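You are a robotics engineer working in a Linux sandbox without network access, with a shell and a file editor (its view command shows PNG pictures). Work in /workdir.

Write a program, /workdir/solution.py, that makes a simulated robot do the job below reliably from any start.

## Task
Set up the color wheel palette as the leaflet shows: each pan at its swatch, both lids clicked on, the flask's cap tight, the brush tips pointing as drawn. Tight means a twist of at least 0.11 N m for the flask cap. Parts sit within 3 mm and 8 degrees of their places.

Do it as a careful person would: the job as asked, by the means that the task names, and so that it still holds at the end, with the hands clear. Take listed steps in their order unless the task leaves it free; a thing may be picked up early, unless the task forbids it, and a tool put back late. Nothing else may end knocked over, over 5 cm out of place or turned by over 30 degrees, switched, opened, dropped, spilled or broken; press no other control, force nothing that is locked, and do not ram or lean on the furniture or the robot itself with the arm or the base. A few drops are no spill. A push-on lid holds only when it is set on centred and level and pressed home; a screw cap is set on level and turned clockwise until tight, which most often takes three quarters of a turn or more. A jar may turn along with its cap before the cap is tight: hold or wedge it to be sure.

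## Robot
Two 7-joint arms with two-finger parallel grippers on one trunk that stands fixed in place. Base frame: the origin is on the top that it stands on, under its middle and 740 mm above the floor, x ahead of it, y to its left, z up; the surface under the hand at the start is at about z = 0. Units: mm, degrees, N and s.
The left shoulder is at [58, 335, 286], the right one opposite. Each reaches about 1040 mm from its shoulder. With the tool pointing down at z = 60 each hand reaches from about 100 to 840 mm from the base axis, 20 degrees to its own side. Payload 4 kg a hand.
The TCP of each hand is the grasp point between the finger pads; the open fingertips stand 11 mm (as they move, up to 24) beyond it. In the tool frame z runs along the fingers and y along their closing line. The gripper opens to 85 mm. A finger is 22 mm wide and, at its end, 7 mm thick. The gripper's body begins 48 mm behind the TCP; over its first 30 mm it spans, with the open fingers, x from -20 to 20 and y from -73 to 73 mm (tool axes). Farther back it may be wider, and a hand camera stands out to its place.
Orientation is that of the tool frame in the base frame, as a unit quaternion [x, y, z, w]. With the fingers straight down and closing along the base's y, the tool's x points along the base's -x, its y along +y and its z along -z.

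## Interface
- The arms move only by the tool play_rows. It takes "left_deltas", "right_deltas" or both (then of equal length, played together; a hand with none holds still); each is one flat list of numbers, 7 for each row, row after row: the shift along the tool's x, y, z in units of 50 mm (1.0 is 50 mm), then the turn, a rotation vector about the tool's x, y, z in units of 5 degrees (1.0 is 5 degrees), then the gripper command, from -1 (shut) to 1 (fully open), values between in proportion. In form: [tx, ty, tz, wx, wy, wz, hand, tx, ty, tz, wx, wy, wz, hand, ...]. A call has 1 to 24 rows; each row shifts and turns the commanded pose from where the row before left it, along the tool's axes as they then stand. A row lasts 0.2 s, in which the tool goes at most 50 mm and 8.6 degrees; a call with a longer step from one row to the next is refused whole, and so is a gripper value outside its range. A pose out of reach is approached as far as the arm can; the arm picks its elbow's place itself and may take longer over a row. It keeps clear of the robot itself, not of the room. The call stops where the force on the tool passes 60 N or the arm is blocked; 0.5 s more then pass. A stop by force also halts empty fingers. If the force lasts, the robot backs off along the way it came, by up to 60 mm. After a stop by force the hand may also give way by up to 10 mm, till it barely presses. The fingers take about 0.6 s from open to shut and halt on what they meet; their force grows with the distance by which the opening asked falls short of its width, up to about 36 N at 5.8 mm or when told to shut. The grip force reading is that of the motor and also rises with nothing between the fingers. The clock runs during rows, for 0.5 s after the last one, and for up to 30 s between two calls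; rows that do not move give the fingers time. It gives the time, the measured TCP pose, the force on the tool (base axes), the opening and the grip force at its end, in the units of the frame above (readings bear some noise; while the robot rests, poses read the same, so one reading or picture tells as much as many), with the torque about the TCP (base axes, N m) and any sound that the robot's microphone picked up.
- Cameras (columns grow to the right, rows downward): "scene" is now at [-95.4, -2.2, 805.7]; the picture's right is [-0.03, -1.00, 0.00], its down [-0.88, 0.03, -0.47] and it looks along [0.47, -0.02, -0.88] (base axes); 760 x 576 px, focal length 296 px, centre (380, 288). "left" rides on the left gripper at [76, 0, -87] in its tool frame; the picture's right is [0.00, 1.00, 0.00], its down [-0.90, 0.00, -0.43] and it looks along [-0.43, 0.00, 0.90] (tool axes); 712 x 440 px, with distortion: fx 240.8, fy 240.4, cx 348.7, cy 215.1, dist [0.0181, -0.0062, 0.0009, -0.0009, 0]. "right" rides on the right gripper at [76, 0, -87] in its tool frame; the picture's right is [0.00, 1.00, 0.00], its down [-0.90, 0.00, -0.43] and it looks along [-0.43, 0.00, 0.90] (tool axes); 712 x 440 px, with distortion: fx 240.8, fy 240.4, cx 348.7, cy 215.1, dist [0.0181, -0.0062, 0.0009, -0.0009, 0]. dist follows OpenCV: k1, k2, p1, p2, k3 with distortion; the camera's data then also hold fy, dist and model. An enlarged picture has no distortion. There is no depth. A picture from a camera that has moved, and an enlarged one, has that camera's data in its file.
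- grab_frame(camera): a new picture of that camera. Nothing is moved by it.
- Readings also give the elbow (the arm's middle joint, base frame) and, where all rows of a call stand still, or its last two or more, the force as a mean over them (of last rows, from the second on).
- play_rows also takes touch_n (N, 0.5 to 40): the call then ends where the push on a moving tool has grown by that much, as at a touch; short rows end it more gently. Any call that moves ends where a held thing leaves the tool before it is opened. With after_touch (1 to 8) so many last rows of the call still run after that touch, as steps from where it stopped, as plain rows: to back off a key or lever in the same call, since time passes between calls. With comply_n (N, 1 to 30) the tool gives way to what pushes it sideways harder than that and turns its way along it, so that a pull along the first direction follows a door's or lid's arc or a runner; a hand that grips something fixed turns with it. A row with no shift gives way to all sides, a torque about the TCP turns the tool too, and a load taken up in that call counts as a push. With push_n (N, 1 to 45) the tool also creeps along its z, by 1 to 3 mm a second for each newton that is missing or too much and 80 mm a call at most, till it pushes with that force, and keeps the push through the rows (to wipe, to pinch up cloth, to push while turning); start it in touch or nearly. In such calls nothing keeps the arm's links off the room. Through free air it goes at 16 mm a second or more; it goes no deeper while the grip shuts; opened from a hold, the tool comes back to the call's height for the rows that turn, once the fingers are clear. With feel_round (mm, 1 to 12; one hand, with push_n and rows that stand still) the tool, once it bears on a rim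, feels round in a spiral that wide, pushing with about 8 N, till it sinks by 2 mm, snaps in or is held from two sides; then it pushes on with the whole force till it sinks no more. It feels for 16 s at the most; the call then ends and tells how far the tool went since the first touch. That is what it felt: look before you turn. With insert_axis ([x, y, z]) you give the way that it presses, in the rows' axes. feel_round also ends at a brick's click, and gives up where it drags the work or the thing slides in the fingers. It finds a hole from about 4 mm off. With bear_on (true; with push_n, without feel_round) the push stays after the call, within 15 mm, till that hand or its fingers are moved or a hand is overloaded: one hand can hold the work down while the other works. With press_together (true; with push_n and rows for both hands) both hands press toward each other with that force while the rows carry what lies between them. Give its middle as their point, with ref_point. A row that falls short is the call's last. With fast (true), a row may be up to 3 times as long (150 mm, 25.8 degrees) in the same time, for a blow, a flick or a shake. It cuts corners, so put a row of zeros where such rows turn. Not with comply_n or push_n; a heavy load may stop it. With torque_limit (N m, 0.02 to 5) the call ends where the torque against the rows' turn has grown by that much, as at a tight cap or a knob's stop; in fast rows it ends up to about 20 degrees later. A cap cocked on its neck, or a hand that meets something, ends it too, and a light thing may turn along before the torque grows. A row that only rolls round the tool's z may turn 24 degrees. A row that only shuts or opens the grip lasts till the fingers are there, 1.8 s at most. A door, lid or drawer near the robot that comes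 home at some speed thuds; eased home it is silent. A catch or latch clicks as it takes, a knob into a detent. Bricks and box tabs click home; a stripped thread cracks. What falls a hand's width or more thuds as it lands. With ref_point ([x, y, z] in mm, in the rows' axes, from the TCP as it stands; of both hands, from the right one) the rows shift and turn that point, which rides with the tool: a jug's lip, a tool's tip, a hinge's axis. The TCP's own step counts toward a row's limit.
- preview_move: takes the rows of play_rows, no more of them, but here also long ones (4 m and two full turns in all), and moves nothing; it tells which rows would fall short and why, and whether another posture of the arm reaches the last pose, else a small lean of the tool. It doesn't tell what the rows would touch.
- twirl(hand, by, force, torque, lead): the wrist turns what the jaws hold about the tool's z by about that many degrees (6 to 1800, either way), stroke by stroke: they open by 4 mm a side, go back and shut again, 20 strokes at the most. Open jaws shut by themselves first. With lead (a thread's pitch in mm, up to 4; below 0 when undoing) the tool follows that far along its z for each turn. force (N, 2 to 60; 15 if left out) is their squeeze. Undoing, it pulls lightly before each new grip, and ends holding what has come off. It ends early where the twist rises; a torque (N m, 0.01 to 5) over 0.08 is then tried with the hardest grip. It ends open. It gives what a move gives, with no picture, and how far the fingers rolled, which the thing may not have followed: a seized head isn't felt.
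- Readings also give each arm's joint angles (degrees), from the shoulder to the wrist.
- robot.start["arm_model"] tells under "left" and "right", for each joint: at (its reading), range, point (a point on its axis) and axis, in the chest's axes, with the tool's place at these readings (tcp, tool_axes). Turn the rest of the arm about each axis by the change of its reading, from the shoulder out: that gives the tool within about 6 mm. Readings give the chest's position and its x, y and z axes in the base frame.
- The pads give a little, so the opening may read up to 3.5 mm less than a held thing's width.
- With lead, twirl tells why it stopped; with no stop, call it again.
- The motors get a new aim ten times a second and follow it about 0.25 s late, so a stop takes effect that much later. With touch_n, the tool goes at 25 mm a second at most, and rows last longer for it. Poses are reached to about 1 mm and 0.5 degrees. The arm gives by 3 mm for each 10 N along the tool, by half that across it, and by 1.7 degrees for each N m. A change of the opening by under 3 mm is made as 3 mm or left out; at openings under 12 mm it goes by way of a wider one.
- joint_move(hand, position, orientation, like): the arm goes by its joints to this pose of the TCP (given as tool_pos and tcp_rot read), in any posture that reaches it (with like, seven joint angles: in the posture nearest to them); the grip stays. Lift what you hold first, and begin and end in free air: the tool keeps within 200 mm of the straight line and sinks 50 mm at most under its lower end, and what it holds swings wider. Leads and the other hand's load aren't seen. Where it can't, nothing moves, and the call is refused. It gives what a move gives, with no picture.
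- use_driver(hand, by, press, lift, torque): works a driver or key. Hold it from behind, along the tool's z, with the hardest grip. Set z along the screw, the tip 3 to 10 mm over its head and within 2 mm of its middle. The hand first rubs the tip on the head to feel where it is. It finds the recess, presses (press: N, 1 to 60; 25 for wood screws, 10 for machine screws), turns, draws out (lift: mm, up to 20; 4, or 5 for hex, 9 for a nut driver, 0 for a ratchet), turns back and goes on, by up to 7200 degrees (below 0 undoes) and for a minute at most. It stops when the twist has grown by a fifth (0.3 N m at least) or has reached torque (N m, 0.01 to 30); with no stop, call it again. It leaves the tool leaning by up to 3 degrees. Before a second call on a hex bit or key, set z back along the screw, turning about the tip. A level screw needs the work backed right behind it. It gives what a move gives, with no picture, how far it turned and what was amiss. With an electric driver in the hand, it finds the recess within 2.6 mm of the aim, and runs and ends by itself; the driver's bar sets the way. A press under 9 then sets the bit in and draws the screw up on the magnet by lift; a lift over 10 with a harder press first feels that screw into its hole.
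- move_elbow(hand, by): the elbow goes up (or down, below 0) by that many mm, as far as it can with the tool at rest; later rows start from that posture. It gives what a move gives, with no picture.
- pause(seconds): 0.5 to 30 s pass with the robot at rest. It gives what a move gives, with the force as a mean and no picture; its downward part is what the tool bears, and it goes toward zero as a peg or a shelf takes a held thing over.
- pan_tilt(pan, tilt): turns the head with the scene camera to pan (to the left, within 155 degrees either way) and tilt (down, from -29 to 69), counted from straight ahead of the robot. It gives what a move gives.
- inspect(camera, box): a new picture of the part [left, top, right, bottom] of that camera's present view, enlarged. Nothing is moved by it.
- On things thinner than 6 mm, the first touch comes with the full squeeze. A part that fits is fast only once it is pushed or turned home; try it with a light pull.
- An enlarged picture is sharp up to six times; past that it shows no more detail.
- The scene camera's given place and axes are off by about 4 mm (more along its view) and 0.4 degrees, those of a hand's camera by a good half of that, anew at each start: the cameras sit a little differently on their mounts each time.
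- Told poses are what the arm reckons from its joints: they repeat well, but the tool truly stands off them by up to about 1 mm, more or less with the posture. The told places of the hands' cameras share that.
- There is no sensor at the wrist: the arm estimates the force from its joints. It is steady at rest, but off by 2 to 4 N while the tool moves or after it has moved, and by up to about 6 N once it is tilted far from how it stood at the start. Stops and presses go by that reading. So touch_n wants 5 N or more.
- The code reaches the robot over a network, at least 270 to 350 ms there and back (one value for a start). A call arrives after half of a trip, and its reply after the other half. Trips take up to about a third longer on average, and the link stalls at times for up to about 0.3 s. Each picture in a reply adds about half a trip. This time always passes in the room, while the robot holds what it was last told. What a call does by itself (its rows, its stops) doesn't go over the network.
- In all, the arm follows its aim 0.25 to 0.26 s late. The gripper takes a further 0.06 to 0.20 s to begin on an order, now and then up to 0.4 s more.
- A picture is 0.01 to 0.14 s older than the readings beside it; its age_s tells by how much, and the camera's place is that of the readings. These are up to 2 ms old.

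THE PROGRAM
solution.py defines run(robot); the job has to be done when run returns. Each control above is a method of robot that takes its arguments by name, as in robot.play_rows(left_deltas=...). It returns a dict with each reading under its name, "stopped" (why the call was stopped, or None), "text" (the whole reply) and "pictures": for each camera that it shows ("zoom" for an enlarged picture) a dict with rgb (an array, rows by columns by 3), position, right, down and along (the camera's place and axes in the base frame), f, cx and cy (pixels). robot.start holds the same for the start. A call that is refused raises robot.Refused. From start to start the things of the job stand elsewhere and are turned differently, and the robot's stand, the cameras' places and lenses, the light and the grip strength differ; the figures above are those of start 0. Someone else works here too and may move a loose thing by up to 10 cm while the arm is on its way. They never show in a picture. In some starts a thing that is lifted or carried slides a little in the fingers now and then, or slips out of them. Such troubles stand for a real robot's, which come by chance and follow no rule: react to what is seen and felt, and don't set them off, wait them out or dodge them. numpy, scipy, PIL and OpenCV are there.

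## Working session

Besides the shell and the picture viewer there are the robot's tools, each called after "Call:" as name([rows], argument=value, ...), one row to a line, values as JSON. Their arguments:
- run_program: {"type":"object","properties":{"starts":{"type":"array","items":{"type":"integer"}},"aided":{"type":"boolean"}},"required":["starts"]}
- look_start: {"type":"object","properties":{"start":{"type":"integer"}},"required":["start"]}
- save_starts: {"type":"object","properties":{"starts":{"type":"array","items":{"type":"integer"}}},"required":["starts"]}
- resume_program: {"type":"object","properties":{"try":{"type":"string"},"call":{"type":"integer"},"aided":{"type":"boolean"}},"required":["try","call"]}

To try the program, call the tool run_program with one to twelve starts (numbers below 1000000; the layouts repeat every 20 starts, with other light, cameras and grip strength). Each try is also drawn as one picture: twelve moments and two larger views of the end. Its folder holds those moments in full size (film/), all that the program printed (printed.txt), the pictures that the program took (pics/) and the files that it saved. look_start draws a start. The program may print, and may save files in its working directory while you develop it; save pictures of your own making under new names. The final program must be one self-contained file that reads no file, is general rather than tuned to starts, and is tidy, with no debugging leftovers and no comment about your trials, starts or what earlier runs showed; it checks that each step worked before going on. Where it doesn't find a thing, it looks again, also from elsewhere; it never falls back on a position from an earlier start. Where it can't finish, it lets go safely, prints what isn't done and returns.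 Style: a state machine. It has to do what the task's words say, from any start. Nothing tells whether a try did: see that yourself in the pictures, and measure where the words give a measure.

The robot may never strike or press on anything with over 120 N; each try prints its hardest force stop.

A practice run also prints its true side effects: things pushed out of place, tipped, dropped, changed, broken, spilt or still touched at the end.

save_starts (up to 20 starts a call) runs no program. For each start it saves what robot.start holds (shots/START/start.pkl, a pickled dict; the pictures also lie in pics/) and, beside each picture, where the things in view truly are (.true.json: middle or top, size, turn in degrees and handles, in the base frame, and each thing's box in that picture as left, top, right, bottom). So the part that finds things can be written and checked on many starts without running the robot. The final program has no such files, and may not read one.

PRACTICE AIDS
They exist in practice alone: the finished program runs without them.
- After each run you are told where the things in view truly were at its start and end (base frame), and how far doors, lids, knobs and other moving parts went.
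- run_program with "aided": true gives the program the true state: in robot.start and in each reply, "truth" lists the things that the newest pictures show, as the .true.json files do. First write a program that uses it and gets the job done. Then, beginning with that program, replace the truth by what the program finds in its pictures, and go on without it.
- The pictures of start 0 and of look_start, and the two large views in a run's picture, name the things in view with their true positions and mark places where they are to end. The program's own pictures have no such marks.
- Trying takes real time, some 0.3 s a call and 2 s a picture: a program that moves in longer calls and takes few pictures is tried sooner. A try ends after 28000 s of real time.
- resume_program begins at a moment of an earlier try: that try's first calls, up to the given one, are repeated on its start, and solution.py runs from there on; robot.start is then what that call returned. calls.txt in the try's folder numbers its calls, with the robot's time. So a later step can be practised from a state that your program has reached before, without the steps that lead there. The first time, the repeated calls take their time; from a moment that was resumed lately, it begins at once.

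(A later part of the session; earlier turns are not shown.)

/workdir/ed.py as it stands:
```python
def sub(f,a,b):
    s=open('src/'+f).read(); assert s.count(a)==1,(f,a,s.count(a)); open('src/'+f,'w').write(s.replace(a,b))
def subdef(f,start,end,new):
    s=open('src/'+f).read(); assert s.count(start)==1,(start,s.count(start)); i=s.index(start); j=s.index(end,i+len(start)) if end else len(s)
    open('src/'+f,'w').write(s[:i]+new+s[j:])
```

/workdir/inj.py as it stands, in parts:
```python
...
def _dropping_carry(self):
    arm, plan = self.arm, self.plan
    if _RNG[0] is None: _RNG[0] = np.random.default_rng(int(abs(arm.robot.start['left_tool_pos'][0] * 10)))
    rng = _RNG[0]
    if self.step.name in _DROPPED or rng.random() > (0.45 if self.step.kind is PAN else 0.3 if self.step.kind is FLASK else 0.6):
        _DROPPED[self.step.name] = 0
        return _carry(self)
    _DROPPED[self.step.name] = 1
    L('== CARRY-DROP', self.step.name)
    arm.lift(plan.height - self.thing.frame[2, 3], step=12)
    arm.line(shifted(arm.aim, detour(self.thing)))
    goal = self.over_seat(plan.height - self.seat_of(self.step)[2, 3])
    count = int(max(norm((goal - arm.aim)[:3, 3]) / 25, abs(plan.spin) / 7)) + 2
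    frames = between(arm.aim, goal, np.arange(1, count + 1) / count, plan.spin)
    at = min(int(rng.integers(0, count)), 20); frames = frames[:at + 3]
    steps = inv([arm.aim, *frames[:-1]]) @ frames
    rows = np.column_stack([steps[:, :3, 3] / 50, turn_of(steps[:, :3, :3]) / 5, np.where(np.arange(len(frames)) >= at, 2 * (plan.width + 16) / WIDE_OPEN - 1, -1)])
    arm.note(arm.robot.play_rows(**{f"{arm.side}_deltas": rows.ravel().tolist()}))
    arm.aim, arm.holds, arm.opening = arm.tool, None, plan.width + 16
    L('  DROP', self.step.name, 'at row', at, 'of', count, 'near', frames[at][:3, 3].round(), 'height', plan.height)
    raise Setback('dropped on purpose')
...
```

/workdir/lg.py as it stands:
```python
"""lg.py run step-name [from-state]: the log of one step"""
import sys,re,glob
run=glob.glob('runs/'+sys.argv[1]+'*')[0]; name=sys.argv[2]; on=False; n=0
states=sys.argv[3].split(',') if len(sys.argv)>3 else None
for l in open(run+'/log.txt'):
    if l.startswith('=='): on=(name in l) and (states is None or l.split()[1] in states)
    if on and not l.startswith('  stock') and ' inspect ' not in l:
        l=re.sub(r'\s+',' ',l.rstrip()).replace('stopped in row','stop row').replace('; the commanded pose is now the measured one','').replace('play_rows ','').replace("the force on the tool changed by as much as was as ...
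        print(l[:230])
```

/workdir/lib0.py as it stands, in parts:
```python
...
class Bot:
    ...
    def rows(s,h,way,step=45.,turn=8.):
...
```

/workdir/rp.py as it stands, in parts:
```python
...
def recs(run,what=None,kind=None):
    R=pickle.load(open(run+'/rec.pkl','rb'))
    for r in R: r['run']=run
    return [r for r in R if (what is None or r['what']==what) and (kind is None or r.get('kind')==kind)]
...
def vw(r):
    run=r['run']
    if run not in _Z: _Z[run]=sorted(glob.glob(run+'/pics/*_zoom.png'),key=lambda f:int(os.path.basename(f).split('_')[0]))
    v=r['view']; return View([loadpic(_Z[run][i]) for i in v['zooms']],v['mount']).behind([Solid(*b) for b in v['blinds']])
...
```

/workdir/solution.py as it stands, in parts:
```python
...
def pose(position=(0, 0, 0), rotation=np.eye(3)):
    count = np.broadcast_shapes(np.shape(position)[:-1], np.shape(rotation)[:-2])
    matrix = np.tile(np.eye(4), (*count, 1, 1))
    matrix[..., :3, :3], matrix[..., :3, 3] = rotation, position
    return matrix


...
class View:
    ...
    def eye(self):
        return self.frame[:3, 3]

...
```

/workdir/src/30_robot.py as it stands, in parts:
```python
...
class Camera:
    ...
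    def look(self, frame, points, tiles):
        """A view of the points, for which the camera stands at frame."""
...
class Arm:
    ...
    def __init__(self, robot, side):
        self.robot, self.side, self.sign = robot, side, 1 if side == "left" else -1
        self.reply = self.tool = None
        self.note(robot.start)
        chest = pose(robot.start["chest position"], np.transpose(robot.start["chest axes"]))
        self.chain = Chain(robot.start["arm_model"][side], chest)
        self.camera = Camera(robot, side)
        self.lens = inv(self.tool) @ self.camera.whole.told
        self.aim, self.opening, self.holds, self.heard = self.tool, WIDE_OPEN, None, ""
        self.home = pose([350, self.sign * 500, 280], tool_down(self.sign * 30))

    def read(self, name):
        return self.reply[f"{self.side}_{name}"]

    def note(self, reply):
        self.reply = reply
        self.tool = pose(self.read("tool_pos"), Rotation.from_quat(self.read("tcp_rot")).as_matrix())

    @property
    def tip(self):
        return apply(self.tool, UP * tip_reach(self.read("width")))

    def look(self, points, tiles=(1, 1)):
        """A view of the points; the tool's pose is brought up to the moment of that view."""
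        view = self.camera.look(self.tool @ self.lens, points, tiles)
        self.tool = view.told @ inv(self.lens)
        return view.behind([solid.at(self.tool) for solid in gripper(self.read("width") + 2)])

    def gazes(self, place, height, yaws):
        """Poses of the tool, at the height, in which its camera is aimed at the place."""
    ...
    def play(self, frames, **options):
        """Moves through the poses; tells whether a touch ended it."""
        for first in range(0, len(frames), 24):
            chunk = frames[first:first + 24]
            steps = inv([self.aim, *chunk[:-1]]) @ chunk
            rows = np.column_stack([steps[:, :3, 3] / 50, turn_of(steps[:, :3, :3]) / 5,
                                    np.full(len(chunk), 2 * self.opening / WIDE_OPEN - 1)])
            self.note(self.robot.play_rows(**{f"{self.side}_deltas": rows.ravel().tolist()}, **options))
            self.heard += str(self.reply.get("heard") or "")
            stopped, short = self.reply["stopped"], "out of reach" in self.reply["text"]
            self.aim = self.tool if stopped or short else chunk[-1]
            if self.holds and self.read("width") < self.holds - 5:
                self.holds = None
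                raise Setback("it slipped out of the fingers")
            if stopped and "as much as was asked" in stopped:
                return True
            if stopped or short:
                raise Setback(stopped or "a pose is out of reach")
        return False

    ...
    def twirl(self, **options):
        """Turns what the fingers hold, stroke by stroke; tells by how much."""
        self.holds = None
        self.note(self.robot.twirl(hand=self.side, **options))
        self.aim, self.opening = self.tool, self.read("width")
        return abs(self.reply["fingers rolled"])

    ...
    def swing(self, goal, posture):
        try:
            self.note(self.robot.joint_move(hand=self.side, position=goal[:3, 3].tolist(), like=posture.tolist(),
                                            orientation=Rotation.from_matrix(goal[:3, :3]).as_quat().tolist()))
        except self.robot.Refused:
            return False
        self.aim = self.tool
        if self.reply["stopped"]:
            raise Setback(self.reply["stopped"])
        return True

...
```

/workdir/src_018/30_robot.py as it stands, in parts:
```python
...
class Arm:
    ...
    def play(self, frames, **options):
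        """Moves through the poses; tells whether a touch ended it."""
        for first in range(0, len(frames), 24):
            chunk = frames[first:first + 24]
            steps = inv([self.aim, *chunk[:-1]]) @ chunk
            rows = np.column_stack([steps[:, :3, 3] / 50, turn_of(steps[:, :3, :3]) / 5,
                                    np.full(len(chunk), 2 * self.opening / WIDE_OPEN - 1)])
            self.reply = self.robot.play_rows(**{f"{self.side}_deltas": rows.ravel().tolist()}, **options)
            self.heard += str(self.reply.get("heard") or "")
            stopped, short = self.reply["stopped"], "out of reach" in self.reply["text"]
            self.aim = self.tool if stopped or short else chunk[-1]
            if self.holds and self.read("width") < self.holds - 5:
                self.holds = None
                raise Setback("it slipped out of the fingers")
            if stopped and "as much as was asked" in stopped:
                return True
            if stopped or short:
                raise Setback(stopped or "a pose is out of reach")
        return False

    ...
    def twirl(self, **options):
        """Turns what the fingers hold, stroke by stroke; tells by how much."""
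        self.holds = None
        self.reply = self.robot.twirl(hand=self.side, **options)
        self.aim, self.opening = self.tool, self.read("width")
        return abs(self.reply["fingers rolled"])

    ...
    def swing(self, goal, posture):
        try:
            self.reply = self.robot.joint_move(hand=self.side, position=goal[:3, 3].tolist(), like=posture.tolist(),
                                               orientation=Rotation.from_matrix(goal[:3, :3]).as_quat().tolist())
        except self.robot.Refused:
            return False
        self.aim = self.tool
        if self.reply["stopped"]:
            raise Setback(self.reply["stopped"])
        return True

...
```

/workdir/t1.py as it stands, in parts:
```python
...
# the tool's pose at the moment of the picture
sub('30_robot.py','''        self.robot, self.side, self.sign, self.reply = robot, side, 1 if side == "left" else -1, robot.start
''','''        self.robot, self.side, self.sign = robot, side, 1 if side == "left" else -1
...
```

```bash
cd /workdir && cat > t6.py <<'E'
from rp import *
import re
for run in sorted(glob.glob('runs/020_start60')+glob.glob('runs/019_start100')):
    L={}
    for l in open(run+'/log.txt'):
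        m=re.match(r'\s+#(\d+) play_rows (\w) n(\d+).* p(\[.*?\]) F',l)
        if m: L[int(m[1])]=(m[2],int(m[3]),np.array(eval(m[4])))
    print(run)
    for r in recs(run,'held')[:26]:
        c=r['view']['call']; v=vw(r)
        k=max(k for k in L if k<c)
        print(r['step'],c,L[k][:2],'read',L[k][2],'tool-read',r['tool'][:3,3]-L[k][2],'eye in tool',(inv(r['tool'])@v.told)[:3,3])
E
python t6.py; python lg.py 019_start100 "orange" SEAT | head -20
```

```text
runs/019_start100
scarlet pan 34 ('l', 21) read [340.8 -62.3  75.5] tool-read [0. 0. 0.] eye in tool [ 74.81  -0.52 -87.55]
scarlet pan 37 ('l', 3) read [340.1 -63.6  58.1] tool-read [0. 0. 0.] eye in tool [ 74.59  -0.02 -87.3 ]
orange pan 54 ('l', 14) read [383.1 -52.1  76.1] tool-read [0. 0. 0.] eye in tool [ 74.77  -0.91 -87.7 ]
orange pan 57 ('l', 2) read [383.8 -52.   57.7] tool-read [0. 0. 0.] eye in tool [ 74.9   -0.28 -87.98]
ochre pan 74 ('l', 14) read [421.6 -23.3  78.9] tool-read [0. 0. 0.] eye in tool [ 76.05   0.82 -87.85]
ochre pan 77 ('l', 3) read [422.8 -24.   60.8] tool-read [0. 0. 0.] eye in tool [ 76.27   0.51 -87.26]
lemon pan 94 ('l', 13) read [431.9  23.9  79.5] tool-read [0. 0. 0.] eye in tool [ 75.82   0.28 -88.05]
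lemon pan 97 ('l', 2) read [432.   23.7  60.6] tool-read [0. 0. 0.] eye in tool [ 76.04   0.71 -87.61]
turquoise pan 114 ('l', 9) read [267.5  65.9  79.9] tool-read [0. 0. 0.] eye in tool [ 76.87   0.66 -87.19]
turquoise pan 117 ('l', 3) read [267.9  65.6  61.6] tool-read [0. 0. 0.] eye in tool [ 76.49   0.61 -87.48]
ultramarine pan 134 ('l', 11) read [251.7  25.4  77. ] tool-read [0. 0. 0.] eye in tool [ 75.67   1.15 -87.24]
ultramarine pan 137 ('l', 3) read [251.9  23.4  58.1] tool-read [0. 0. 0.] eye in tool [ 75.47   0.95 -87.95]
violet pan 154 ('l', 18) read [276.9 -13.7  80.4] tool-read [0. 0. 0.] eye in tool [ 75.51   0.69 -87.94]
violet pan 157 ('l', 3) read [274.5 -12.4  60.9] tool-read [0. 0. 0.] eye in tool [ 75.3    0.18 -87.83]
rose pan 185 ('l', 13) read [297.2 -52.7  77.7] tool-read [0. 0. 0.] eye in tool [ 77.01  -0.69 -87.59]
rose pan 188 ('l', 3) read [296.2 -52.   59.3] tool-read [0. 0. 0.] eye in tool [ 76.53  -0.31 -87.7 ]
black pan 205 ('l', 11) read [415.   67.6  77.9] tool-read [0. 0. 0.] eye in tool [ 75.45  -0.81 -87.87]
black pan 208 ('l', 3) read [416.8  68.7  59.8] tool-read [0. 0. 0.] eye in tool [ 75.87  -0.84 -87.22]
black pan 211 ('l', 2) read [415.8  67.5  59.4] tool-read [0. 0. 0.] eye in tool [ 75.98  -0.42 -87.62]
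gray pan 228 ('l', 10) read [383.   99.3  79.4] tool-read [0. 0. 0.] eye in tool [ 77.29  -0.78 -87.02]
gray pan 231 ('l', 2) read [383.6  99.2  60.1] tool-read [0. 0. 0.] eye in tool [ 76.37  -0.26 -87.4 ]
gray pan 234 ('l', 3) read [383.6 100.   60.5] tool-read [0. 0. 0.] eye in tool [ 76.55  -0.36 -87.7 ]
umber pan 251 ('l', 19) read [339.6 120.8  81.4] tool-read [0. 0. 0.] eye in tool [ 75.32   0.45 -86.98]
umber pan 254 ('l', 2) read [340.8 122.5  60.2] tool-read [0. 0. 0.] eye in tool [ 75.16   0.27 -87.77]
umber pan 257 ('l', 3) read [339.4 122.8  60.1] tool-read [0. 0. 0.] eye in tool [ 75.25   0.18 -87.72]
sap green pan 274 ('l', 14) read [295.3 100.6  76.8] tool-read [0. 0. 0.] eye in tool [ 76.37   0.52 -87.41]
runs/020_start60
scarlet pan 34 ('l', 21) read [341.7 -63.9  77.1] tool-read [0.58 0.87 0.26] eye in tool [ 75.6    0.63 -87.2 ]
scarlet pan 37 ('l', 3) read [340.8 -63.6  59. ] tool-read [1.05 0.47 0.26] eye in tool [ 75.6    0.63 -87.2 ]
orange pan 54 ('l', 14) read [384.  -51.8  76.2] tool-read [1.02 1.14 1.01] eye in tool [ 75.6    0.63 -87.2 ]
orange pan 57 ('l', 3) read [384.5 -50.5  58.7] tool-read [1.01 0.95 0.7 ] eye in tool [ 75.6    0.63 -87.2 ]
orange pan 60 ('l', 3) read [384.6 -50.4  58.4] tool-read [1.41 1.05 1.  ] eye in tool [ 75.6    0.63 -87.2 ]
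orange pan 63 ('l', 3) read [385.4 -51.   58.9] tool-read [0.76 0.78 0.47] eye in tool [ 75.6    0.63 -87.2 ]
orange pan 66 ('l', 3) read [385.1 -51.1  58.6] tool-read [1.16 0.98 0.37] eye in tool [ 75.6    0.63 -87.2 ]
orange pan 69 ('l', 3) read [385.1 -50.8  59.2] tool-read [1.07 0.88 0.27] eye in tool [ 75.6    0.63 -87.2 ]
orange pan 72 ('l', 3) read [384.4 -51.3  58.7] tool-read [1.27 1.08 0.67] eye in tool [ 75.6    0.63 -87.2 ]
orange pan 75 ('l', 3) read [385.1 -51.   59.1] tool-read [1.15 1.17 0.47] eye in tool [ 75.6    0.63 -87.2 ]
orange pan 78 ('l', 3) read [384.3 -51.   59.1] tool-read [1.28 1.21 0.39] eye in tool [ 75.6    0.63 -87.2 ]
orange pan 81 ('l', 3) read [385.2 -50.4  59.1] tool-read [1.07 1.02 0.8 ] eye in tool [ 75.6    0.63 -87.2 ]
orange pan 107 ('l', 8) read [385.1 -52.1  77.8] tool-read [0.79 1.53 0.19] eye in tool [ 75.6    0.63 -87.2 ]
orange pan 110 ('l', 3) read [385.9 -51.9  59.7] tool-read [1.12 0.96 0.51] eye in tool [ 75.6    0.63 -87.2 ]
orange pan 113 ('l', 3) read [385.5 -52.1  59.6] tool-read [1.03 1.07 0.51] eye in tool [ 75.6    0.63 -87.2 ]
orange pan 116 ('l', 3) read [386.5 -51.4  59.9] tool-read [0.82 0.85 0.3 ] eye in tool [ 75.6    0.63 -87.2 ]
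orange pan 119 ('l', 3) read [385.8 -51.8  60.3] tool-read [1.03 0.75 0.1 ] eye in tool [ 75.6    0.63 -87.2 ]
orange pan 122 ('l', 3) read [385.3 -52.2  59.8] tool-read [1.22 1.07 0.61] eye in tool [ 75.6    0.63 -87.2 ]
orange pan 125 ('l', 3) read [385.6 -52.   60.5] tool-read [0.92 1.06 0.11] eye in tool [ 75.6    0.63 -87.2 ]
orange pan 128 ('l', 2) read [386.  -51.9  59.6] tool-read [1.02 0.87 0.51] eye in tool [ 75.6    0.63 -87.2 ]
orange pan 131 ('l', 3) read [385.8 -52.3  60.1] tool-read [0.92 0.96 0.41] eye in tool [ 75.6    0.63 -87.2 ]
orange pan 134 ('l', 3) read [385.6 -52.4  60.3] tool-read [1.02 1.15 0.3 ] eye in tool [ 75.6    0.63 -87.2 ]
orange pan 160 ('l', 14) read [383.8 -50.9  75.3] tool-read [1.24 0.09 0.93] eye in tool [ 75.6    0.63 -87.2 ]
orange pan 163 ('l', 3) read [386.  -52.7  57.6] tool-read [0.37 0.07 0.54] eye in tool [ 75.6    0.63 -87.2 ]
ochre pan 180 ('l', 14) read [422.8 -23.4  79. ] tool-read [-0.29  0.25  0.44] eye in tool [ 75.6    0.63 -87.2 ]
ochre pan 183 ('l', 3) read [422.9 -23.9  60.5] tool-read [-0.43  0.36  0.52] eye in tool [ 75.6    0.63 -87.2 ]
== SEAT orange pan (real 144 cpu 10)
 held [-0.7 -1.18 27.55] dr [-0. -0.4 0. ] d [-0.34 -1.18 -0.2 ] agr 0.84
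 wheel [339.61 25.02 23.08] yaw 0.2 tilt 0.0 agr 0.97
 off seat [ 0.07 -0.25 25.5 ] r[-0.5 -0.2 -0.2]
 #55 l n1 p[383.3, -51.1, 61.1] F[0.0, -0.6, 0.5] w20.1 t102
 #56 l n2 p[383.8, -52.0, 57.7] F[0.4, -1.0, 1.1] w20.1 t103
 held [-0.72 -0.56 27.35] dr [ 0. -0.6 -0. ] d [-0.35 -0.56 -0.4 ] agr 0.95
 wheel [339.24 24.69 23.22] yaw 0.3 tilt 0.0 agr 0.91
 off seat [-0.25 -0.46 7.07] r[-0.2 -0. -0.4]
 #58 l n10 {'touch_n': 7.0} p[383.4, -52.1, 53.1] F[-0.4, -0.3, 1.7] w20.1 t106 stop row 7 (left hand): TOUCH
 down [-0.11 -0.11 2.48] r[-0.3 -0.1 -0.3]
 down [-0.11 -0.11 2.48] r[-0.3 -0.1 -0.3]
```

```bash
cd /workdir && for r in 019_start100 020_start60; do echo $r; awk '/^== /{s=$3" "$4; st=$2} /^  wheel/{if(st=="SEAT" && s!=p){print s, $0; p=s}}' runs/$r/log.txt | head -22; done
```

```text
019_start100
scarlet pan   wheel [339.65  25.07  22.79] yaw 0.1 tilt 0.1 agr 0.95
orange pan   wheel [339.61  25.02  23.08] yaw 0.2 tilt 0.0 agr 0.97
ochre pan   wheel [339.83  23.68  22.95] yaw 0.1 tilt 0.1 agr 0.95
lemon pan   wheel [339.98  24.04  23.03] yaw 0.1 tilt 0.1 agr 0.96
turquoise pan   wheel [339.91  24.53  23.03] yaw 0.1 tilt 0.0 agr 0.99
ultramarine pan   wheel [340.22  24.53  22.94] yaw 0.1 tilt 0.0 agr 0.95
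violet pan   wheel [339.87  24.81  22.67] yaw 0.2 tilt 0.0 agr 0.97
rose pan   wheel [339.32  24.56  22.88] yaw 0.1 tilt 0.1 agr 0.93
black pan   wheel [339.14  24.07  22.79] yaw 0.2 tilt 0.1 agr 0.98
gray pan   wheel [339.35  24.16  22.83] yaw 0.1 tilt 0.1 agr 0.97
umber pan   wheel [339.86  24.41  22.57] yaw 0.1 tilt 0.1 agr 0.96
sap green   wheel [340.02  24.21  22.75] yaw 0.1 tilt 0.1 agr 0.97
left cup   wheel [340.39  23.87  22.76] yaw -0.1 tilt 0.1 agr 0.94
right cup   wheel [340.56  23.78  22.9 ] yaw -0.1 tilt 0.1 agr 0.94
left cup's   wheel [340.06  24.06  22.86] yaw -0.1 tilt 0.1 agr 0.92
right cup's   wheel [340.31  24.05  22.87] yaw -0.1 tilt 0.1 agr 0.99
flask (real   wheel [340.63  23.83  22.87] yaw -0.1 tilt 0.1 agr 0.91
flask's cap   wheel [340.35  23.66  22.68] yaw -0.1 tilt 0.1 agr 0.92
green brush   wheel [340.48  23.48  23.05] yaw -0.0 tilt 0.1 agr 0.93
red brush   wheel [340.96  24.04  22.44] yaw -0.1 tilt 0.1 agr 0.93
020_start60
scarlet pan   wheel [340.66  24.52  23.29] yaw 0.0 tilt 0.0 agr 0.98
orange pan   wheel [340.49  24.31  23.52] yaw 0.1 tilt 0.0 agr 0.95
ochre pan   wheel [340.23  24.02  23.27] yaw 0.0 tilt 0.0 agr 0.96
lemon pan   wheel [340.65  23.9   23.3 ] yaw 0.0 tilt 0.1 agr 0.99
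turquoise pan   wheel [340.43  24.41  22.75] yaw 0.1 tilt 0.0 agr 0.99
ultramarine pan   wheel [340.81  24.2   23.12] yaw 0.0 tilt 0.0 agr 0.97
violet pan   wheel [340.22  24.22  22.78] yaw 0.1 tilt 0.0 agr 0.97
rose pan   wheel [340.69  24.25  23.24] yaw 0.0 tilt 0.0 agr 0.93
black pan   wheel [340.5   24.29  23.03] yaw 0.0 tilt 0.2 agr 0.95
gray pan   wheel [340.89  24.2   22.79] yaw 0.2 tilt 0.1 agr 0.95
umber pan   wheel [340.9   24.4   22.84] yaw 0.0 tilt 0.2 agr 0.97
sap green   wheel [340.65  24.52  23.09] yaw 0.1 tilt 0.1 agr 0.96
left cup   wheel [340.53  22.87  23.01] yaw -0.2 tilt 0.1 agr 0.96
right cup   wheel [341.41  22.79  22.9 ] yaw -0.3 tilt 0.0 agr 0.95
left cup's   wheel [340.52  23.1   23.11] yaw -0.3 tilt 0.0 agr 0.97
right cup's   wheel [341.24  23.13  22.86] yaw -0.3 tilt 0.1 agr 0.92
flask (real   wheel [340.92  23.05  23.12] yaw -0.3 tilt 0.2 agr 0.93
flask's cap   wheel [340.86  23.13  22.9 ] yaw -0.2 tilt 0.1 agr 0.85
green brush   wheel [341.82  23.04  22.77] yaw -0.3 tilt 0.1 agr 0.90
red brush   wheel [341.96  22.95  22.84] yaw -0.4 tilt 0.1 agr 0.91
```

```bash
cd /workdir && cat > e1.py <<'E'
from ed import *
sub('30_robot.py','''        self.reply = self.tool = None
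        self.note(robot.start)
''','''        self.reply, self.bias = robot.start, np.eye(4)
''')
sub('30_robot.py','''    def note(self, reply):
        self.reply = reply
        self.tool = pose(self.read("tool_pos"), Rotation.from_quat(self.read("tcp_rot")).as_matrix())
''','''    @property
    def tool(self):
        return pose(self.read("tool_pos"), Rotation.from_quat(self.read("tcp_rot")).as_matrix()) @ self.bias
''')
sub('30_robot.py','''        """A view of the points; the tool's pose is brought up to the moment of that view."""
        view = self.camera.look(self.tool @ self.lens, points, tiles)
        self.tool = view.told @ inv(self.lens)
''','''        """A view of the points. The camera's place is told more steadily than the tool's, and corrects that."""
        view = self.camera.look(self.tool @ self.lens, points, tiles)
        self.bias = self.bias @ inv(self.tool) @ view.told @ inv(self.lens)
''')
sub('30_robot.py','''self.note(self.robot.play_rows(**{f"{self.side}_deltas": rows.ravel().tolist()}, **options))''','''self.reply = self.robot.play_rows(**{f"{self.side}_deltas": rows.ravel().tolist()}, **options)''')
sub('30_robot.py','''self.note(self.robot.twirl(hand=self.side, **options))''','''self.reply = self.robot.twirl(hand=self.side, **options)''')
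sub('30_robot.py','''            self.note(self.robot.joint_move(hand=self.side, position=goal[:3, 3].tolist(), like=posture.tolist(),
                                            orientation=Rotation.from_matrix(goal[:3, :3]).as_quat().tolist()))
''','''            self.reply = self.robot.joint_move(hand=self.side, position=goal[:3, 3].tolist(), like=posture.tolist(),
                                               orientation=Rotation.from_matrix(goal[:3, :3]).as_quat().tolist())
''')
s=open('inj.py').read().replace('''arm.note(arm.robot.play_rows(**{f"{arm.side}_deltas": rows.ravel().tolist()}))''','''arm.reply = arm.robot.play_rows(**{f"{arm.side}_deltas": rows.ravel().tolist()})''')
open('inj.py','w').write(s)
E
python e1.py && ./mk.sh dev.py && grep -n "note(" solution.py
```

```text
(no output)
```

Call:
run_program(starts=[112,113,114,115,116,117])

```text
start 112: the program ran to its end; ended at 900 s after 466 calls; force stops 0; side effects: none; picture: runs/021_start112/film.png
truly, at the start (base frame, mm): lemon whole pan middle [302.0, 247.0, 12.0], turned 4.0 degrees; ochre whole pan middle [240.0, 247.0, 12.0], turned 3.0 degrees; orange whole pan middle [426.0, 247.0, 12.0], turned -3.0 degrees; scarlet whole pan middle [426.0, 195.0, 12.0], turned -6.0 degrees; rose whole pan middle [364.0, 180.0, 12.0], turned 0.0 degrees; violet whole pan middle [293.0, 310.0, 12.0], turned 137.0 degrees; ultramarine whole pan middle [346.0, 257.0, 12.0], turned 90.0 degrees; turquoise whole pan middle [240.0, 195.0, 12.0], turned 5.0 degrees; sap green whole pan middle [302.0, 195.0, 12.0], turned 0.0 degrees; umber whole pan middle [240.0, 299.0, 12.0], turned 4.0 degrees; gray whole pan middle [426.0, 299.0, 12.0], turned 1.0 degrees; black whole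 pan middle [364.0, 299.0, 12.0], turned 2.0 degrees; dipper cup middle [156.0, -219.0, 12.0], turned 145.0 degrees; dipper cup middle [168.0, -360.0, 12.0], turned -64.0 degrees; square water flask middle [383.0, -220.0, 33.0], turned -87.0 degrees; red travel brush middle [445.0, -253.0, 23.0], turned -163.0 degrees
truly, at the end (base frame, mm): lemon whole pan middle [428.0, 23.0, 29.0], turned 0.0 degrees; ochre whole pan middle [417.0, -21.0, 29.0], turned -31.0 degrees; orange whole pan middle [384.0, -54.0, 29.0], turned -60.0 degrees; scarlet whole pan middle [341.0, -65.0, 29.0], turned 90.0 degrees; rose whole pan middle [296.0, -53.0, 29.0], turned 60.0 degrees; violet whole pan middle [264.0, -21.0, 29.0], turned -150.0 degrees; ultramarine whole pan middle [252.0, 23.0, 29.0], turned 0.0 degrees; turquoise whole pan middle [264.0, 67.0, 29.0], turned -30.0 degrees; sap green whole pan middle [296.0, 100.0, 29.0], turned -60.0 degrees; umber whole pan middle [340.0, 111.0, 29.0], turned -90.0 degrees; gray whole pan middle [385.0, 99.0, 29.0], turned 60.0 degrees; black whole pan middle [416.0, 68.0, 29.0], turned 30.0 degrees; dipper cup middle [340.0, 69.0, 35.0], turned 150.0 degrees; dipper cup middle [339.0, -23.0, 35.0], turned -63.0 degrees; square water flask middle [340.0, 23.0, 50.0], turned -91.0 degrees; red travel brush middle [329.0, -118.0, 35.0], turned 45.0 degrees
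sap green pan, grasp: it is not where it was seen
The palette is set up.

start 113: the program ran to its end; ended at 931 s after 494 calls; force stops 0; side effects: none; picture: runs/021_start113/film.png
truly, at the start (base frame, mm): lemon whole pan middle [302.0, 297.0, 12.0], turned 4.0 degrees; ochre whole pan middle [224.0, 295.0, 12.0], turned 103.0 degrees; orange whole pan middle [426.0, 297.0, 12.0], turned -3.0 degrees; scarlet whole pan middle [426.0, 245.0, 12.0], turned -6.0 degrees; rose whole pan middle [364.0, 245.0, 12.0], turned 0.0 degrees; violet whole pan middle [197.0, 428.0, 6.0], turned -118.0 degrees; ultramarine whole pan middle [364.0, 297.0, 12.0], turned 0.0 degrees; turquoise whole pan middle [240.0, 245.0, 12.0], turned 5.0 degrees; sap green whole pan middle [302.0, 245.0, 12.0], turned 0.0 degrees; umber whole pan middle [240.0, 349.0, 12.0], turned 4.0 degrees; gray whole pan middle [426.0, 349.0, 12.0], turned 1.0 degrees; black whole pan middle [370.0, 357.0, 12.0], turned 138.0 degrees; dipper cup middle [140.0, -164.0, 12.0], turned -91.0 degrees; dipper cup middle [246.0, -297.0, 18.0], turned 6.0 degrees; square water flask middle [383.0, -170.0, 33.0], turned -87.0 degrees; red travel brush middle [445.0, -203.0, 23.0], turned -158.0 degrees
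truly, at the end (base frame, mm): lemon whole pan middle [429.0, 74.0, 29.0], turned 0.0 degrees; ochre whole pan middle [416.0, 30.0, 29.0], turned 150.0 degrees; orange whole pan middle [385.0, -3.0, 29.0], turned -60.0 degrees; scarlet whole pan middle [341.0, -15.0, 29.0], turned 90.0 degrees; rose whole pan middle [296.0, -4.0, 29.0], turned 60.0 degrees; violet whole pan middle [263.0, 29.0, 29.0], turned -150.0 degrees; ultramarine whole pan middle [253.0, 74.0, 29.0], turned 0.0 degrees; turquoise whole pan middle [264.0, 116.0, 29.0], turned -30.0 degrees; sap green whole pan middle [297.0, 150.0, 29.0], turned -60.0 degrees; umber whole pan middle [341.0, 161.0, 29.0], turned 90.0 degrees; gray whole pan middle [385.0, 149.0, 29.0], turned 60.0 degrees; black whole pan middle [417.0, 118.0, 29.0], turned -150.0 degrees; dipper cup middle [340.0, 119.0, 35.0], turned -135.0 degrees; dipper cup middle [340.0, 26.0, 35.0], turned 7.0 degrees; square water flask middle [340.0, 73.0, 50.0], turned -89.0 degrees; red travel brush middle [329.0, -67.0, 35.0], turned -90.0 degrees
sap green pan, grasp: the fingers did not close on it
The palette is set up.

start 114: the program ran to its end; ended at 939 s after 504 calls; force stops 0; side effects: none; picture: runs/021_start114/film.png
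truly, at the start (base frame, mm): lemon whole pan middle [302.0, 347.0, 12.0], turned 4.0 degrees; ochre whole pan middle [240.0, 347.0, 12.0], turned 3.0 degrees; orange whole pan middle [451.0, 344.0, 12.0], turned 113.0 degrees; scarlet whole pan middle [426.0, 295.0, 12.0], turned -6.0 degrees; rose whole pan middle [364.0, 295.0, 12.0], turned 0.0 degrees; violet whole pan middle [286.0, 438.0, 10.0], turned -117.0 degrees; ultramarine whole pan middle [364.0, 347.0, 12.0], turned 0.0 degrees; turquoise whole pan middle [240.0, 295.0, 12.0], turned 5.0 degrees; sap green whole pan middle [314.0, 299.0, 12.0], turned -148.0 degrees; umber whole pan middle [220.0, 390.0, 12.0], turned 16.0 degrees; gray whole pan middle [458.0, 405.0, 12.0], turned 96.0 degrees; black whole pan middle [364.0, 399.0, 12.0], turned 2.0 degrees; dipper cup middle [167.0, -156.0, 12.0], turned -38.0 degrees; dipper cup middle [141.0, -265.0, 12.0], turned 13.0 degrees; square water flask middle [375.0, -108.0, 33.0], turned -64.0 degrees; red travel brush middle [445.0, -153.0, 23.0], turned -161.0 degrees
truly, at the end (base frame, mm): lemon whole pan middle [428.0, 123.0, 29.0], turned 0.0 degrees; ochre whole pan middle [416.0, 80.0, 29.0], turned -30.0 degrees; orange whole pan middle [384.0, 47.0, 29.0], turned 119.0 degrees; scarlet whole pan middle [340.0, 34.0, 29.0], turned 90.0 degrees; rose whole pan middle [296.0, 47.0, 29.0], turned 60.0 degrees; violet whole pan middle [265.0, 79.0, 29.0], turned -151.0 degrees; ultramarine whole pan middle [253.0, 124.0, 29.0], turned 0.0 degrees; turquoise whole pan middle [264.0, 167.0, 29.0], turned -31.0 degrees; sap green whole pan middle [297.0, 199.0, 29.0], turned -60.0 degrees; umber whole pan middle [339.0, 210.0, 29.0],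 turned 90.0 degrees; gray whole pan middle [384.0, 199.0, 29.0], turned 60.0 degrees; black whole pan middle [417.0, 168.0, 29.0], turned 30.0 degrees; dipper cup middle [341.0, 170.0, 35.0], turned -19.0 degrees; dipper cup middle [340.0, 77.0, 35.0], turned -1.0 degrees; square water flask middle [340.0, 123.0, 50.0], turned -89.0 degrees; red travel brush middle [328.0, -18.0, 35.0], turned 53.0 degrees
violet pan, grasp: it is not where it was seen
green brush, approach: no hand can bring it to its place
The palette is set up.

start 115: the program ran to its end; ended at 872 s after 464 calls; force stops 0; side effects: none; picture: runs/021_start115/film.png
truly, at the start (base frame, mm): lemon whole pan middle [302.0, 347.0, 12.0], turned 4.0 degrees; ochre whole pan middle [240.0, 347.0, 12.0], turned 3.0 degrees; orange whole pan middle [426.0, 347.0, 12.0], turned -3.0 degrees; scarlet whole pan middle [449.0, 293.0, 12.0], turned -117.0 degrees; rose whole pan middle [364.0, 295.0, 12.0], turned 0.0 degrees; violet whole pan middle [302.0, 399.0, 12.0], turned -6.0 degrees; ultramarine whole pan middle [364.0, 347.0, 12.0], turned 0.0 degrees; turquoise whole pan middle [235.0, 306.0, 12.0], turned 35.0 degrees; sap green whole pan middle [302.0, 295.0, 12.0], turned 0.0 degrees; umber whole pan middle [240.0, 399.0, 12.0], turned 4.0 degrees; gray whole pan middle [426.0, 399.0, 12.0], turned 1.0 degrees; black whole pan middle [364.0, 399.0, 12.0], turned 2.0 degrees; dipper cup middle [278.0, -292.0, 12.0], turned 63.0 degrees; dipper cup middle [108.0, -200.0, 12.0], turned 87.0 degrees; square water flask middle [397.0, -117.0, 33.0], turned -22.0 degrees; red travel brush middle [445.0, -153.0, 23.0], turned -163.0 degrees
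truly, at the end (base frame, mm): lemon whole pan middle [428.0, 123.0, 29.0], turned 0.0 degrees; ochre whole pan middle [416.0, 79.0, 29.0], turned -30.0 degrees; orange whole pan middle [384.0, 46.0, 29.0], turned -60.0 degrees; scarlet whole pan middle [340.0, 35.0, 29.0], turned -90.0 degrees; rose whole pan middle [296.0, 47.0, 29.0], turned 60.0 degrees; violet whole pan middle [264.0, 79.0, 29.0], turned 30.0 degrees; ultramarine whole pan middle [251.0, 124.0, 29.0], turned 0.0 degrees; turquoise whole pan middle [264.0, 167.0, 29.0], turned -30.0 degrees; sap green whole pan middle [296.0, 199.0, 29.0], turned -60.0 degrees; umber whole pan middle [340.0, 212.0, 29.0], turned 90.0 degrees; gray whole pan middle [384.0, 200.0, 29.0], turned 59.0 degrees; black whole pan middle [417.0, 167.0, 29.0], turned 30.0 degrees; dipper cup middle [340.0, 76.0, 35.0], turned 64.0 degrees; dipper cup middle [340.0, 169.0, 35.0], turned 73.0 degrees; square water flask middle [340.0, 123.0, 50.0], turned 0.0 degrees; red travel brush middle [329.0, -18.0, 35.0], turned -25.0 degrees
scarlet pan, grasp: it is not where it was seen
The palette is set up.

start 116: the program ran to its end; ended at 822 s after 451 calls; force stops 0; side effects: none; picture: runs/021_start116/film.png
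truly, at the start (base frame, mm): lemon whole pan middle [302.0, 247.0, 12.0], turned 4.0 degrees; ochre whole pan middle [240.0, 247.0, 12.0], turned 3.0 degrees; orange whole pan middle [426.0, 247.0, 12.0], turned -3.0 degrees; scarlet whole pan middle [426.0, 195.0, 12.0], turned -6.0 degrees; rose whole pan middle [364.0, 195.0, 12.0], turned 0.0 degrees; violet whole pan middle [302.0, 299.0, 12.0], turned -6.0 degrees; ultramarine whole pan middle [364.0, 247.0, 12.0], turned 0.0 degrees; turquoise whole pan middle [230.0, 195.0, 12.0], turned 94.0 degrees; sap green whole pan middle [302.0, 195.0, 12.0], turned 0.0 degrees; umber whole pan middle [211.0, 306.0, 12.0], turned 26.0 degrees; gray whole pan middle [426.0, 299.0, 12.0], turned 1.0 degrees; black whole pan middle [364.0, 299.0, 12.0], turned 2.0 degrees; dipper cup middle [167.0, -255.0, 12.0], turned -108.0 degrees; dipper cup middle [225.0, -333.0, 18.0], turned 9.0 degrees; square water flask middle [383.0, -220.0, 33.0], turned -87.0 degrees; red travel brush middle [445.0, -253.0, 23.0], turned -163.0 degrees
truly, at the end (base frame, mm): lemon whole pan middle [429.0, 23.0, 29.0], turned 0.0 degrees; ochre whole pan middle [416.0, -21.0, 29.0], turned -30.0 degrees; orange whole pan middle [384.0, -54.0, 29.0], turned -60.0 degrees; scarlet whole pan middle [340.0, -65.0, 29.0], turned 90.0 degrees; rose whole pan middle [296.0, -53.0, 29.0], turned 60.0 degrees; violet whole pan middle [264.0, -21.0, 29.0], turned 30.0 degrees; ultramarine whole pan middle [252.0, 24.0, 29.0], turned 0.0 degrees; turquoise whole pan middle [264.0, 68.0, 29.0], turned 150.0 degrees; sap green whole pan middle [296.0, 99.0, 29.0], turned -60.0 degrees; umber whole pan middle [340.0, 111.0, 29.0], turned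 90.0 degrees; gray whole pan middle [385.0, 100.0, 29.0], turned 60.0 degrees; black whole pan middle [416.0, 68.0, 29.0], turned 30.0 degrees; dipper cup middle [340.0, 70.0, 35.0], turned -115.0 degrees; dipper cup middle [340.0, -23.0, 35.0], turned 6.0 degrees; square water flask middle [340.0, 23.0, 50.0], turned -89.0 degrees; red travel brush middle [329.0, -117.0, 35.0], turned 51.0 degrees
The palette is set up.

start 117: the program ran to its end; ended at 834 s after 454 calls; force stops 0; side effects: none; picture: runs/021_start117/film.png
truly, at the start (base frame, mm): lemon whole pan middle [302.0, 247.0, 12.0], turned 4.0 degrees; ochre whole pan middle [240.0, 247.0, 12.0], turned 3.0 degrees; orange whole pan middle [426.0, 247.0, 12.0], turned -3.0 degrees; scarlet whole pan middle [426.0, 195.0, 12.0], turned -6.0 degrees; rose whole pan middle [364.0, 195.0, 12.0], turned 0.0 degrees; violet whole pan middle [296.0, 337.0, 10.0], turned 142.0 degrees; ultramarine whole pan middle [364.0, 247.0, 12.0], turned 0.0 degrees; turquoise whole pan middle [240.0, 195.0, 12.0], turned 5.0 degrees; sap green whole pan middle [302.0, 195.0, 12.0], turned 0.0 degrees; umber whole pan middle [125.0, 241.0, 6.0], turned -85.0 degrees; gray whole pan middle [451.0, 290.0, 12.0], turned -80.0 degrees; black whole pan middle [364.0, 299.0, 12.0], turned 2.0 degrees; dipper cup middle [212.0, -222.0, 18.0], turned -179.0 degrees; dipper cup middle [236.0, -322.0, 18.0], turned -87.0 degrees; square water flask middle [383.0, -220.0, 33.0], turned -87.0 degrees; red travel brush middle [445.0, -253.0, 23.0], turned -157.0 degrees
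truly, at the end (base frame, mm): lemon whole pan middle [428.0, 23.0, 29.0], turned 0.0 degrees; ochre whole pan middle [416.0, -21.0, 29.0], turned -30.0 degrees; orange whole pan middle [385.0, -53.0, 29.0], turned -60.0 degrees; scarlet whole pan middle [341.0, -65.0, 29.0], turned 90.0 degrees; rose whole pan middle [296.0, -53.0, 29.0], turned 60.0 degrees; violet whole pan middle [264.0, -21.0, 29.0], turned 30.0 degrees; ultramarine whole pan middle [253.0, 23.0, 29.0], turned 0.0 degrees; turquoise whole pan middle [264.0, 68.0, 29.0], turned -30.0 degrees; sap green whole pan middle [297.0, 99.0, 29.0], turned -60.0 degrees; umber whole pan middle [341.0, 110.0, 29.0], turned -90.0 degrees; gray whole pan middle [384.0, 100.0, 29.0], turned -120.0 degrees; black whole pan middle [417.0, 67.0, 29.0], turned 31.0 degrees; dipper cup middle [339.0, 69.0, 35.0], turned 157.0 degrees; dipper cup middle [340.0, -24.0, 35.0], turned -95.0 degrees; square water flask middle [340.0, 23.0, 50.0], turned -91.0 degrees; red travel brush middle [330.0, -117.0, 35.0], turned -90.0 degrees
The palette is set up.
```

```bash
cd /workdir && cp -r src src_021 && ls runs/021_start113 | head -20; for r in runs/021_*; do echo $r $(grep -c '^  held' $r/log.txt) $(grep -c '^== SEAT' $r/log.txt); done; python lg.py 021_start113 "sap green" GRASP | head -30; python lg.py 021_start114 "green brush" APPROACH,SEARCH,RECOVER | head -30
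```

```text
calls.txt
film
film.png
log.txt
pics
printed.txt
rec.pkl
solution.py
runs/021_start112 43 20
runs/021_start113 43 20
runs/021_start114 52 20
runs/021_start115 43 20
runs/021_start116 42 20
runs/021_start117 43 20
== GRASP sap green pan (real 308 cpu 63)
 #277 l n5 p[300.2, 246.0, 54.8] F[0.8, -0.5, 1.1] w34.3 t491
 near [301.09 245.74 5.88] yaw 179.7 tilt 0.0 agr 1.00 odd 0.07 moved [-0.2 -0.4 -0.1] 0.0
 #279 l n1 p[301.4, 245.9, 44.4] F[-0.1, -2.1, 1.1] w34.3 t492
 #280 l n4 {'touch_n': 7.0} p[301.9, 245.7, 29.6] F[0.2, -1.1, 2.2] w34.3 t494
 #281 l n1 p[301.3, 245.7, 34.4] F[-0.5, -1.4, -0.4] w34.3 t495
 #282 l n1 p[301.3, 245.7, 34.2] F[-0.4, -1.4, -0.4] w0.0 t496
!! SETBACK GRASP the fingers did not close on it
== GRASP sap green pan (real 323 cpu 67)
 #293 l n5 p[358.0, 241.2, 54.7] F[1.0, -2.6, 1.2] w33.6 t516
 near [359.42 240.58 5.85] yaw 0.8 tilt 0.0 agr 1.00 odd 0.11 moved [ 0.6 0. -0. ] 0.1
 #295 l n1 p[359.4, 240.9, 44.0] F[0.5, -1.7, 1.4] w33.6 t517
 #296 l n4 {'touch_n': 7.0} p[359.8, 241.0, 29.6] F[0.4, -0.6, 1.5] w33.6 t519
 #297 l n1 p[359.7, 241.1, 34.3] F[0.6, -0.9, -0.7] w33.6 t520
 #298 l n1 p[359.7, 240.9, 34.3] F[-0.5, -1.1, 0.2] w19.9 t521
== APPROACH green brush (real 579 cpu 55)
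!! SETBACK APPROACH no hand can bring it to its place
== RECOVER green brush (real 579 cpu 56)
 #452 r n2 p[339.6, 122.6, 162.6] F[-1.5, -1.8, -0.6] w42.0 t851
 #453 r n1 p[339.7, 122.7, 162.1] F[-1.5, -1.8, -0.7] w85.1 t852
== SEARCH green brush (real 581 cpu 56)
 #454 joint_move r n0 p[375.0, -150.0, 219.4] F[0.3, -1.3, -0.9] w85.1 t856
== APPROACH green brush (real 587 cpu 58)
 plan right thing [ 485.27 -136.48 18.05] yaw -90.1 tilt 0.0 agr 0.99 odd 0.03 lean -0 w 10/24 spin 90 h 65 q [-12. 46. -64. 93. 44. 69. 28.]
 #459 joint_move r n0 p[485.2, -136.9, 163.7] F[-0.8, 0.5, -1.3] w85.1 t866
 plan right thing [ 485.27 -136.48 18.05] yaw -90.1 tilt 0.0 agr 0.97 odd 0.02 lean -0 w 10/24 spin 90 h 65 q [-12. 46. -64. 93. 44. 69. 28.]
```

```bash
cd /workdir && ls runs/020_start63/film; for s in 61 62 63 68; do echo == $s; grep -v "dropped on purpose" runs/020_start$s/printed.txt | sort | uniq -c | sort -rn | head -14; grep DROP runs/020_start$s/log.txt | grep -v CARRY | cut -c1-110; done
```

```text
00_0s.png
01_118s.png
02_321s.png
03_958s.png
04_1417s.png
05_2058s.png
06_2668s.png
07_3229s.png
08_3719s.png
09_4460s.png
10_5186s.png
11_6190s.png
== 61
      6 flask's cap, search: it was not found
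      5 right cup's lid, grasp: it lies otherwise than it seemed
      2 umber pan, grasp: it lies otherwise than it seemed
      1 left cup's lid, grasp: the fingers did not close on it
      1 left cup's lid, grasp: it lies otherwise than it seemed
      1 green brush, grasp: it lies otherwise than it seemed
      1 green brush, approach: the fingers cannot get at it
      1 flask's cap, unscrew: the fingers did not close on it
      1 flask's cap, seat: it has slid too far in the fingers
      1 flask's cap, screw: it does not get tight on its thread
      1 Not done: flask's cap.
  DROP orange pan at row 8 of 14 near [349. 153.  77.] height 49.5
  DROP turquoise pan at row 1 of 7 near [244. 257.  79.] height 49.5
  DROP ultramarine pan at row 11 of 12 near [205. 123.  78.] height 49.5
  DROP rose pan at row 7 of 12 near [268. 129.  77.] height 49.5
  DROP umber pan at row 20 of 32 near [272. 288.  77.] height 49.5
  DROP right cup at row 10 of 15 near [229.   8.  86.] height 49.5
  DROP left cup's lid at row 10 of 13 near [279. 125.  83.] height 58.70106506420259
  DROP right cup's lid at row 8 of 13 near [280.  -5.  95.] height 70.6178290376206
  DROP flask at row 3 of 11 near [317. -33. 114.] height 64.33358922140363
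  DROP flask's cap at row 3 of 14 near [ 324. -100.  115.] height 87.51395244975275
  DROP green brush at row 9 of 14 near [310. -75.  84.] height 63.95114188246929
  DROP red brush at row 4 of 14 near [345. -95.  84.] height 64.09928736523119
== 62
     19 sap green pan, approach: the fingers cannot get at it
     16 sap green pan, approach: no hand can bring it to its place
      6 orange pan, search: it was not found
      3 black pan, seat: it does not go into its seat
      2 right cup's lid, search: it was not found
      2 left cup's lid, grasp: the fingers did not close on it
      2 left cup's lid, grasp: it lies otherwise than it seemed
      1 rose pan, grasp: it lies otherwise than it seemed
      1 red brush, seat: it does not go into its seat
      1 left cup's lid, seat: it does not go into its seat
      1 flask's cap, seat: it has slid too far in the fingers
      1 Not done: orange pan, sap green pan.
  DROP orange pan at row 12 of 14 near [386.  18.  78.] height 49.5
  DROP ochre pan at row 2 of 14 near [285. 239.  79.] height 49.5
  DROP rose pan at row 10 of 12 near [301.  17.  78.] height 49.5
  DROP black pan at row 0 of 11 near [359. 332.  78.] height 49.5
  DROP umber pan at row 3 of 12 near [276. 316.  77.] height 49.5
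  DROP sap green pan at row 2 of 7 near [306. 202.  78.] height 49.5
  DROP left cup at row 5 of 16 near [205. -54.  87.] height 49.5
  DROP left cup's lid at row 2 of 13 near [ 318. -103.   95.] height 70.67400534353234
  DROP red brush at row 4 of 14 near [ 396. -143.   79.] height 59.09534697369702
== 63
      6 turquoise pan, search: it was not found
      6 right cup, search: it was not found
      6 ochre pan, search: it was not found
      5 a view is left out: there is no clear way for the arm
      2 orange pan, seat: it does not go into its seat
      2 a view is left out: a pose is out of reach
      1 violet pan, seat: it does not go into its seat
      1 umber pan, grasp: the fingers met something
      1 sap green pan, seat: it has slid too far in the fingers
      1 orange pan, recover: it slipped out of the fingers
      1 orange pan, grasp: it is not where it was seen
      1 ochre pan, carry: it slipped out of the fingers
      1 left cup, seat: it does not show in the fingers
      1 left cup's lid, grasp: it lies otherwise than it seemed
  DROP scarlet pan at row 6 of 13 near [336. 106.  78.] height 49.5
  DROP turquoise pan at row 2 of 7 near [212. 188.  79.] height 49.5
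  DROP violet pan at row 15 of 16 near [222.  33.  79.] height 49.5
  DROP left cup at row 10 of 15 near [243.  50.  88.] height 49.5
  DROP left cup's lid at row 7 of 14 near [278. -19.  84.] height 58.93312228784032
  DROP flask's cap at row 4 of 15 near [ 326. -156.  115.] height 88.01670689907832
== 68
     30 green brush, approach: no hand can bring it to its place
      5 green brush, approach: the fingers cannot get at it
      1 turquoise pan, seat: it does not go into its seat
      1 red brush, verify: it does not sit in its seat
      1 gray pan, seat: it does not go into its seat
      1 black pan, seat: it does not go into its seat
      1 Not done: green brush.
  DROP scarlet pan at row 13 of 15 near [ 345. -147.   77.] height 49.5
  DROP ochre pan at row 9 of 15 near [359. -26.  78.] height 49.5
  DROP violet pan at row 11 of 18 near [284.  11.  78.] height 49.5
  DROP black pan at row 3 of 11 near [382. 115.  78.] height 49.5
  DROP gray pan at row 1 of 10 near [418. 160.  78.] height 49.5
  DROP sap green pan at row 1 of 10 near [300.  76.  78.] height 49.5
  DROP left cup at row 12 of 13 near [349. -32.  88.] height 49.5
  DROP right cup at row 11 of 15 near [ 323. -196.   87.] height 49.5
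  DROP left cup's lid at row 9 of 13 near [331. -91.  84.] height 58.85667377690159
  DROP right cup's lid at row 2 of 13 near [ 291. -338.   84.] height 59.04445629678864
  DROP flask's cap at row 9 of 14 near [ 355. -163.  115.] height 87.92848902439906
  DROP green brush at row 13 of 14 near [ 307. -248.   84.] height 64.35624249821385
```

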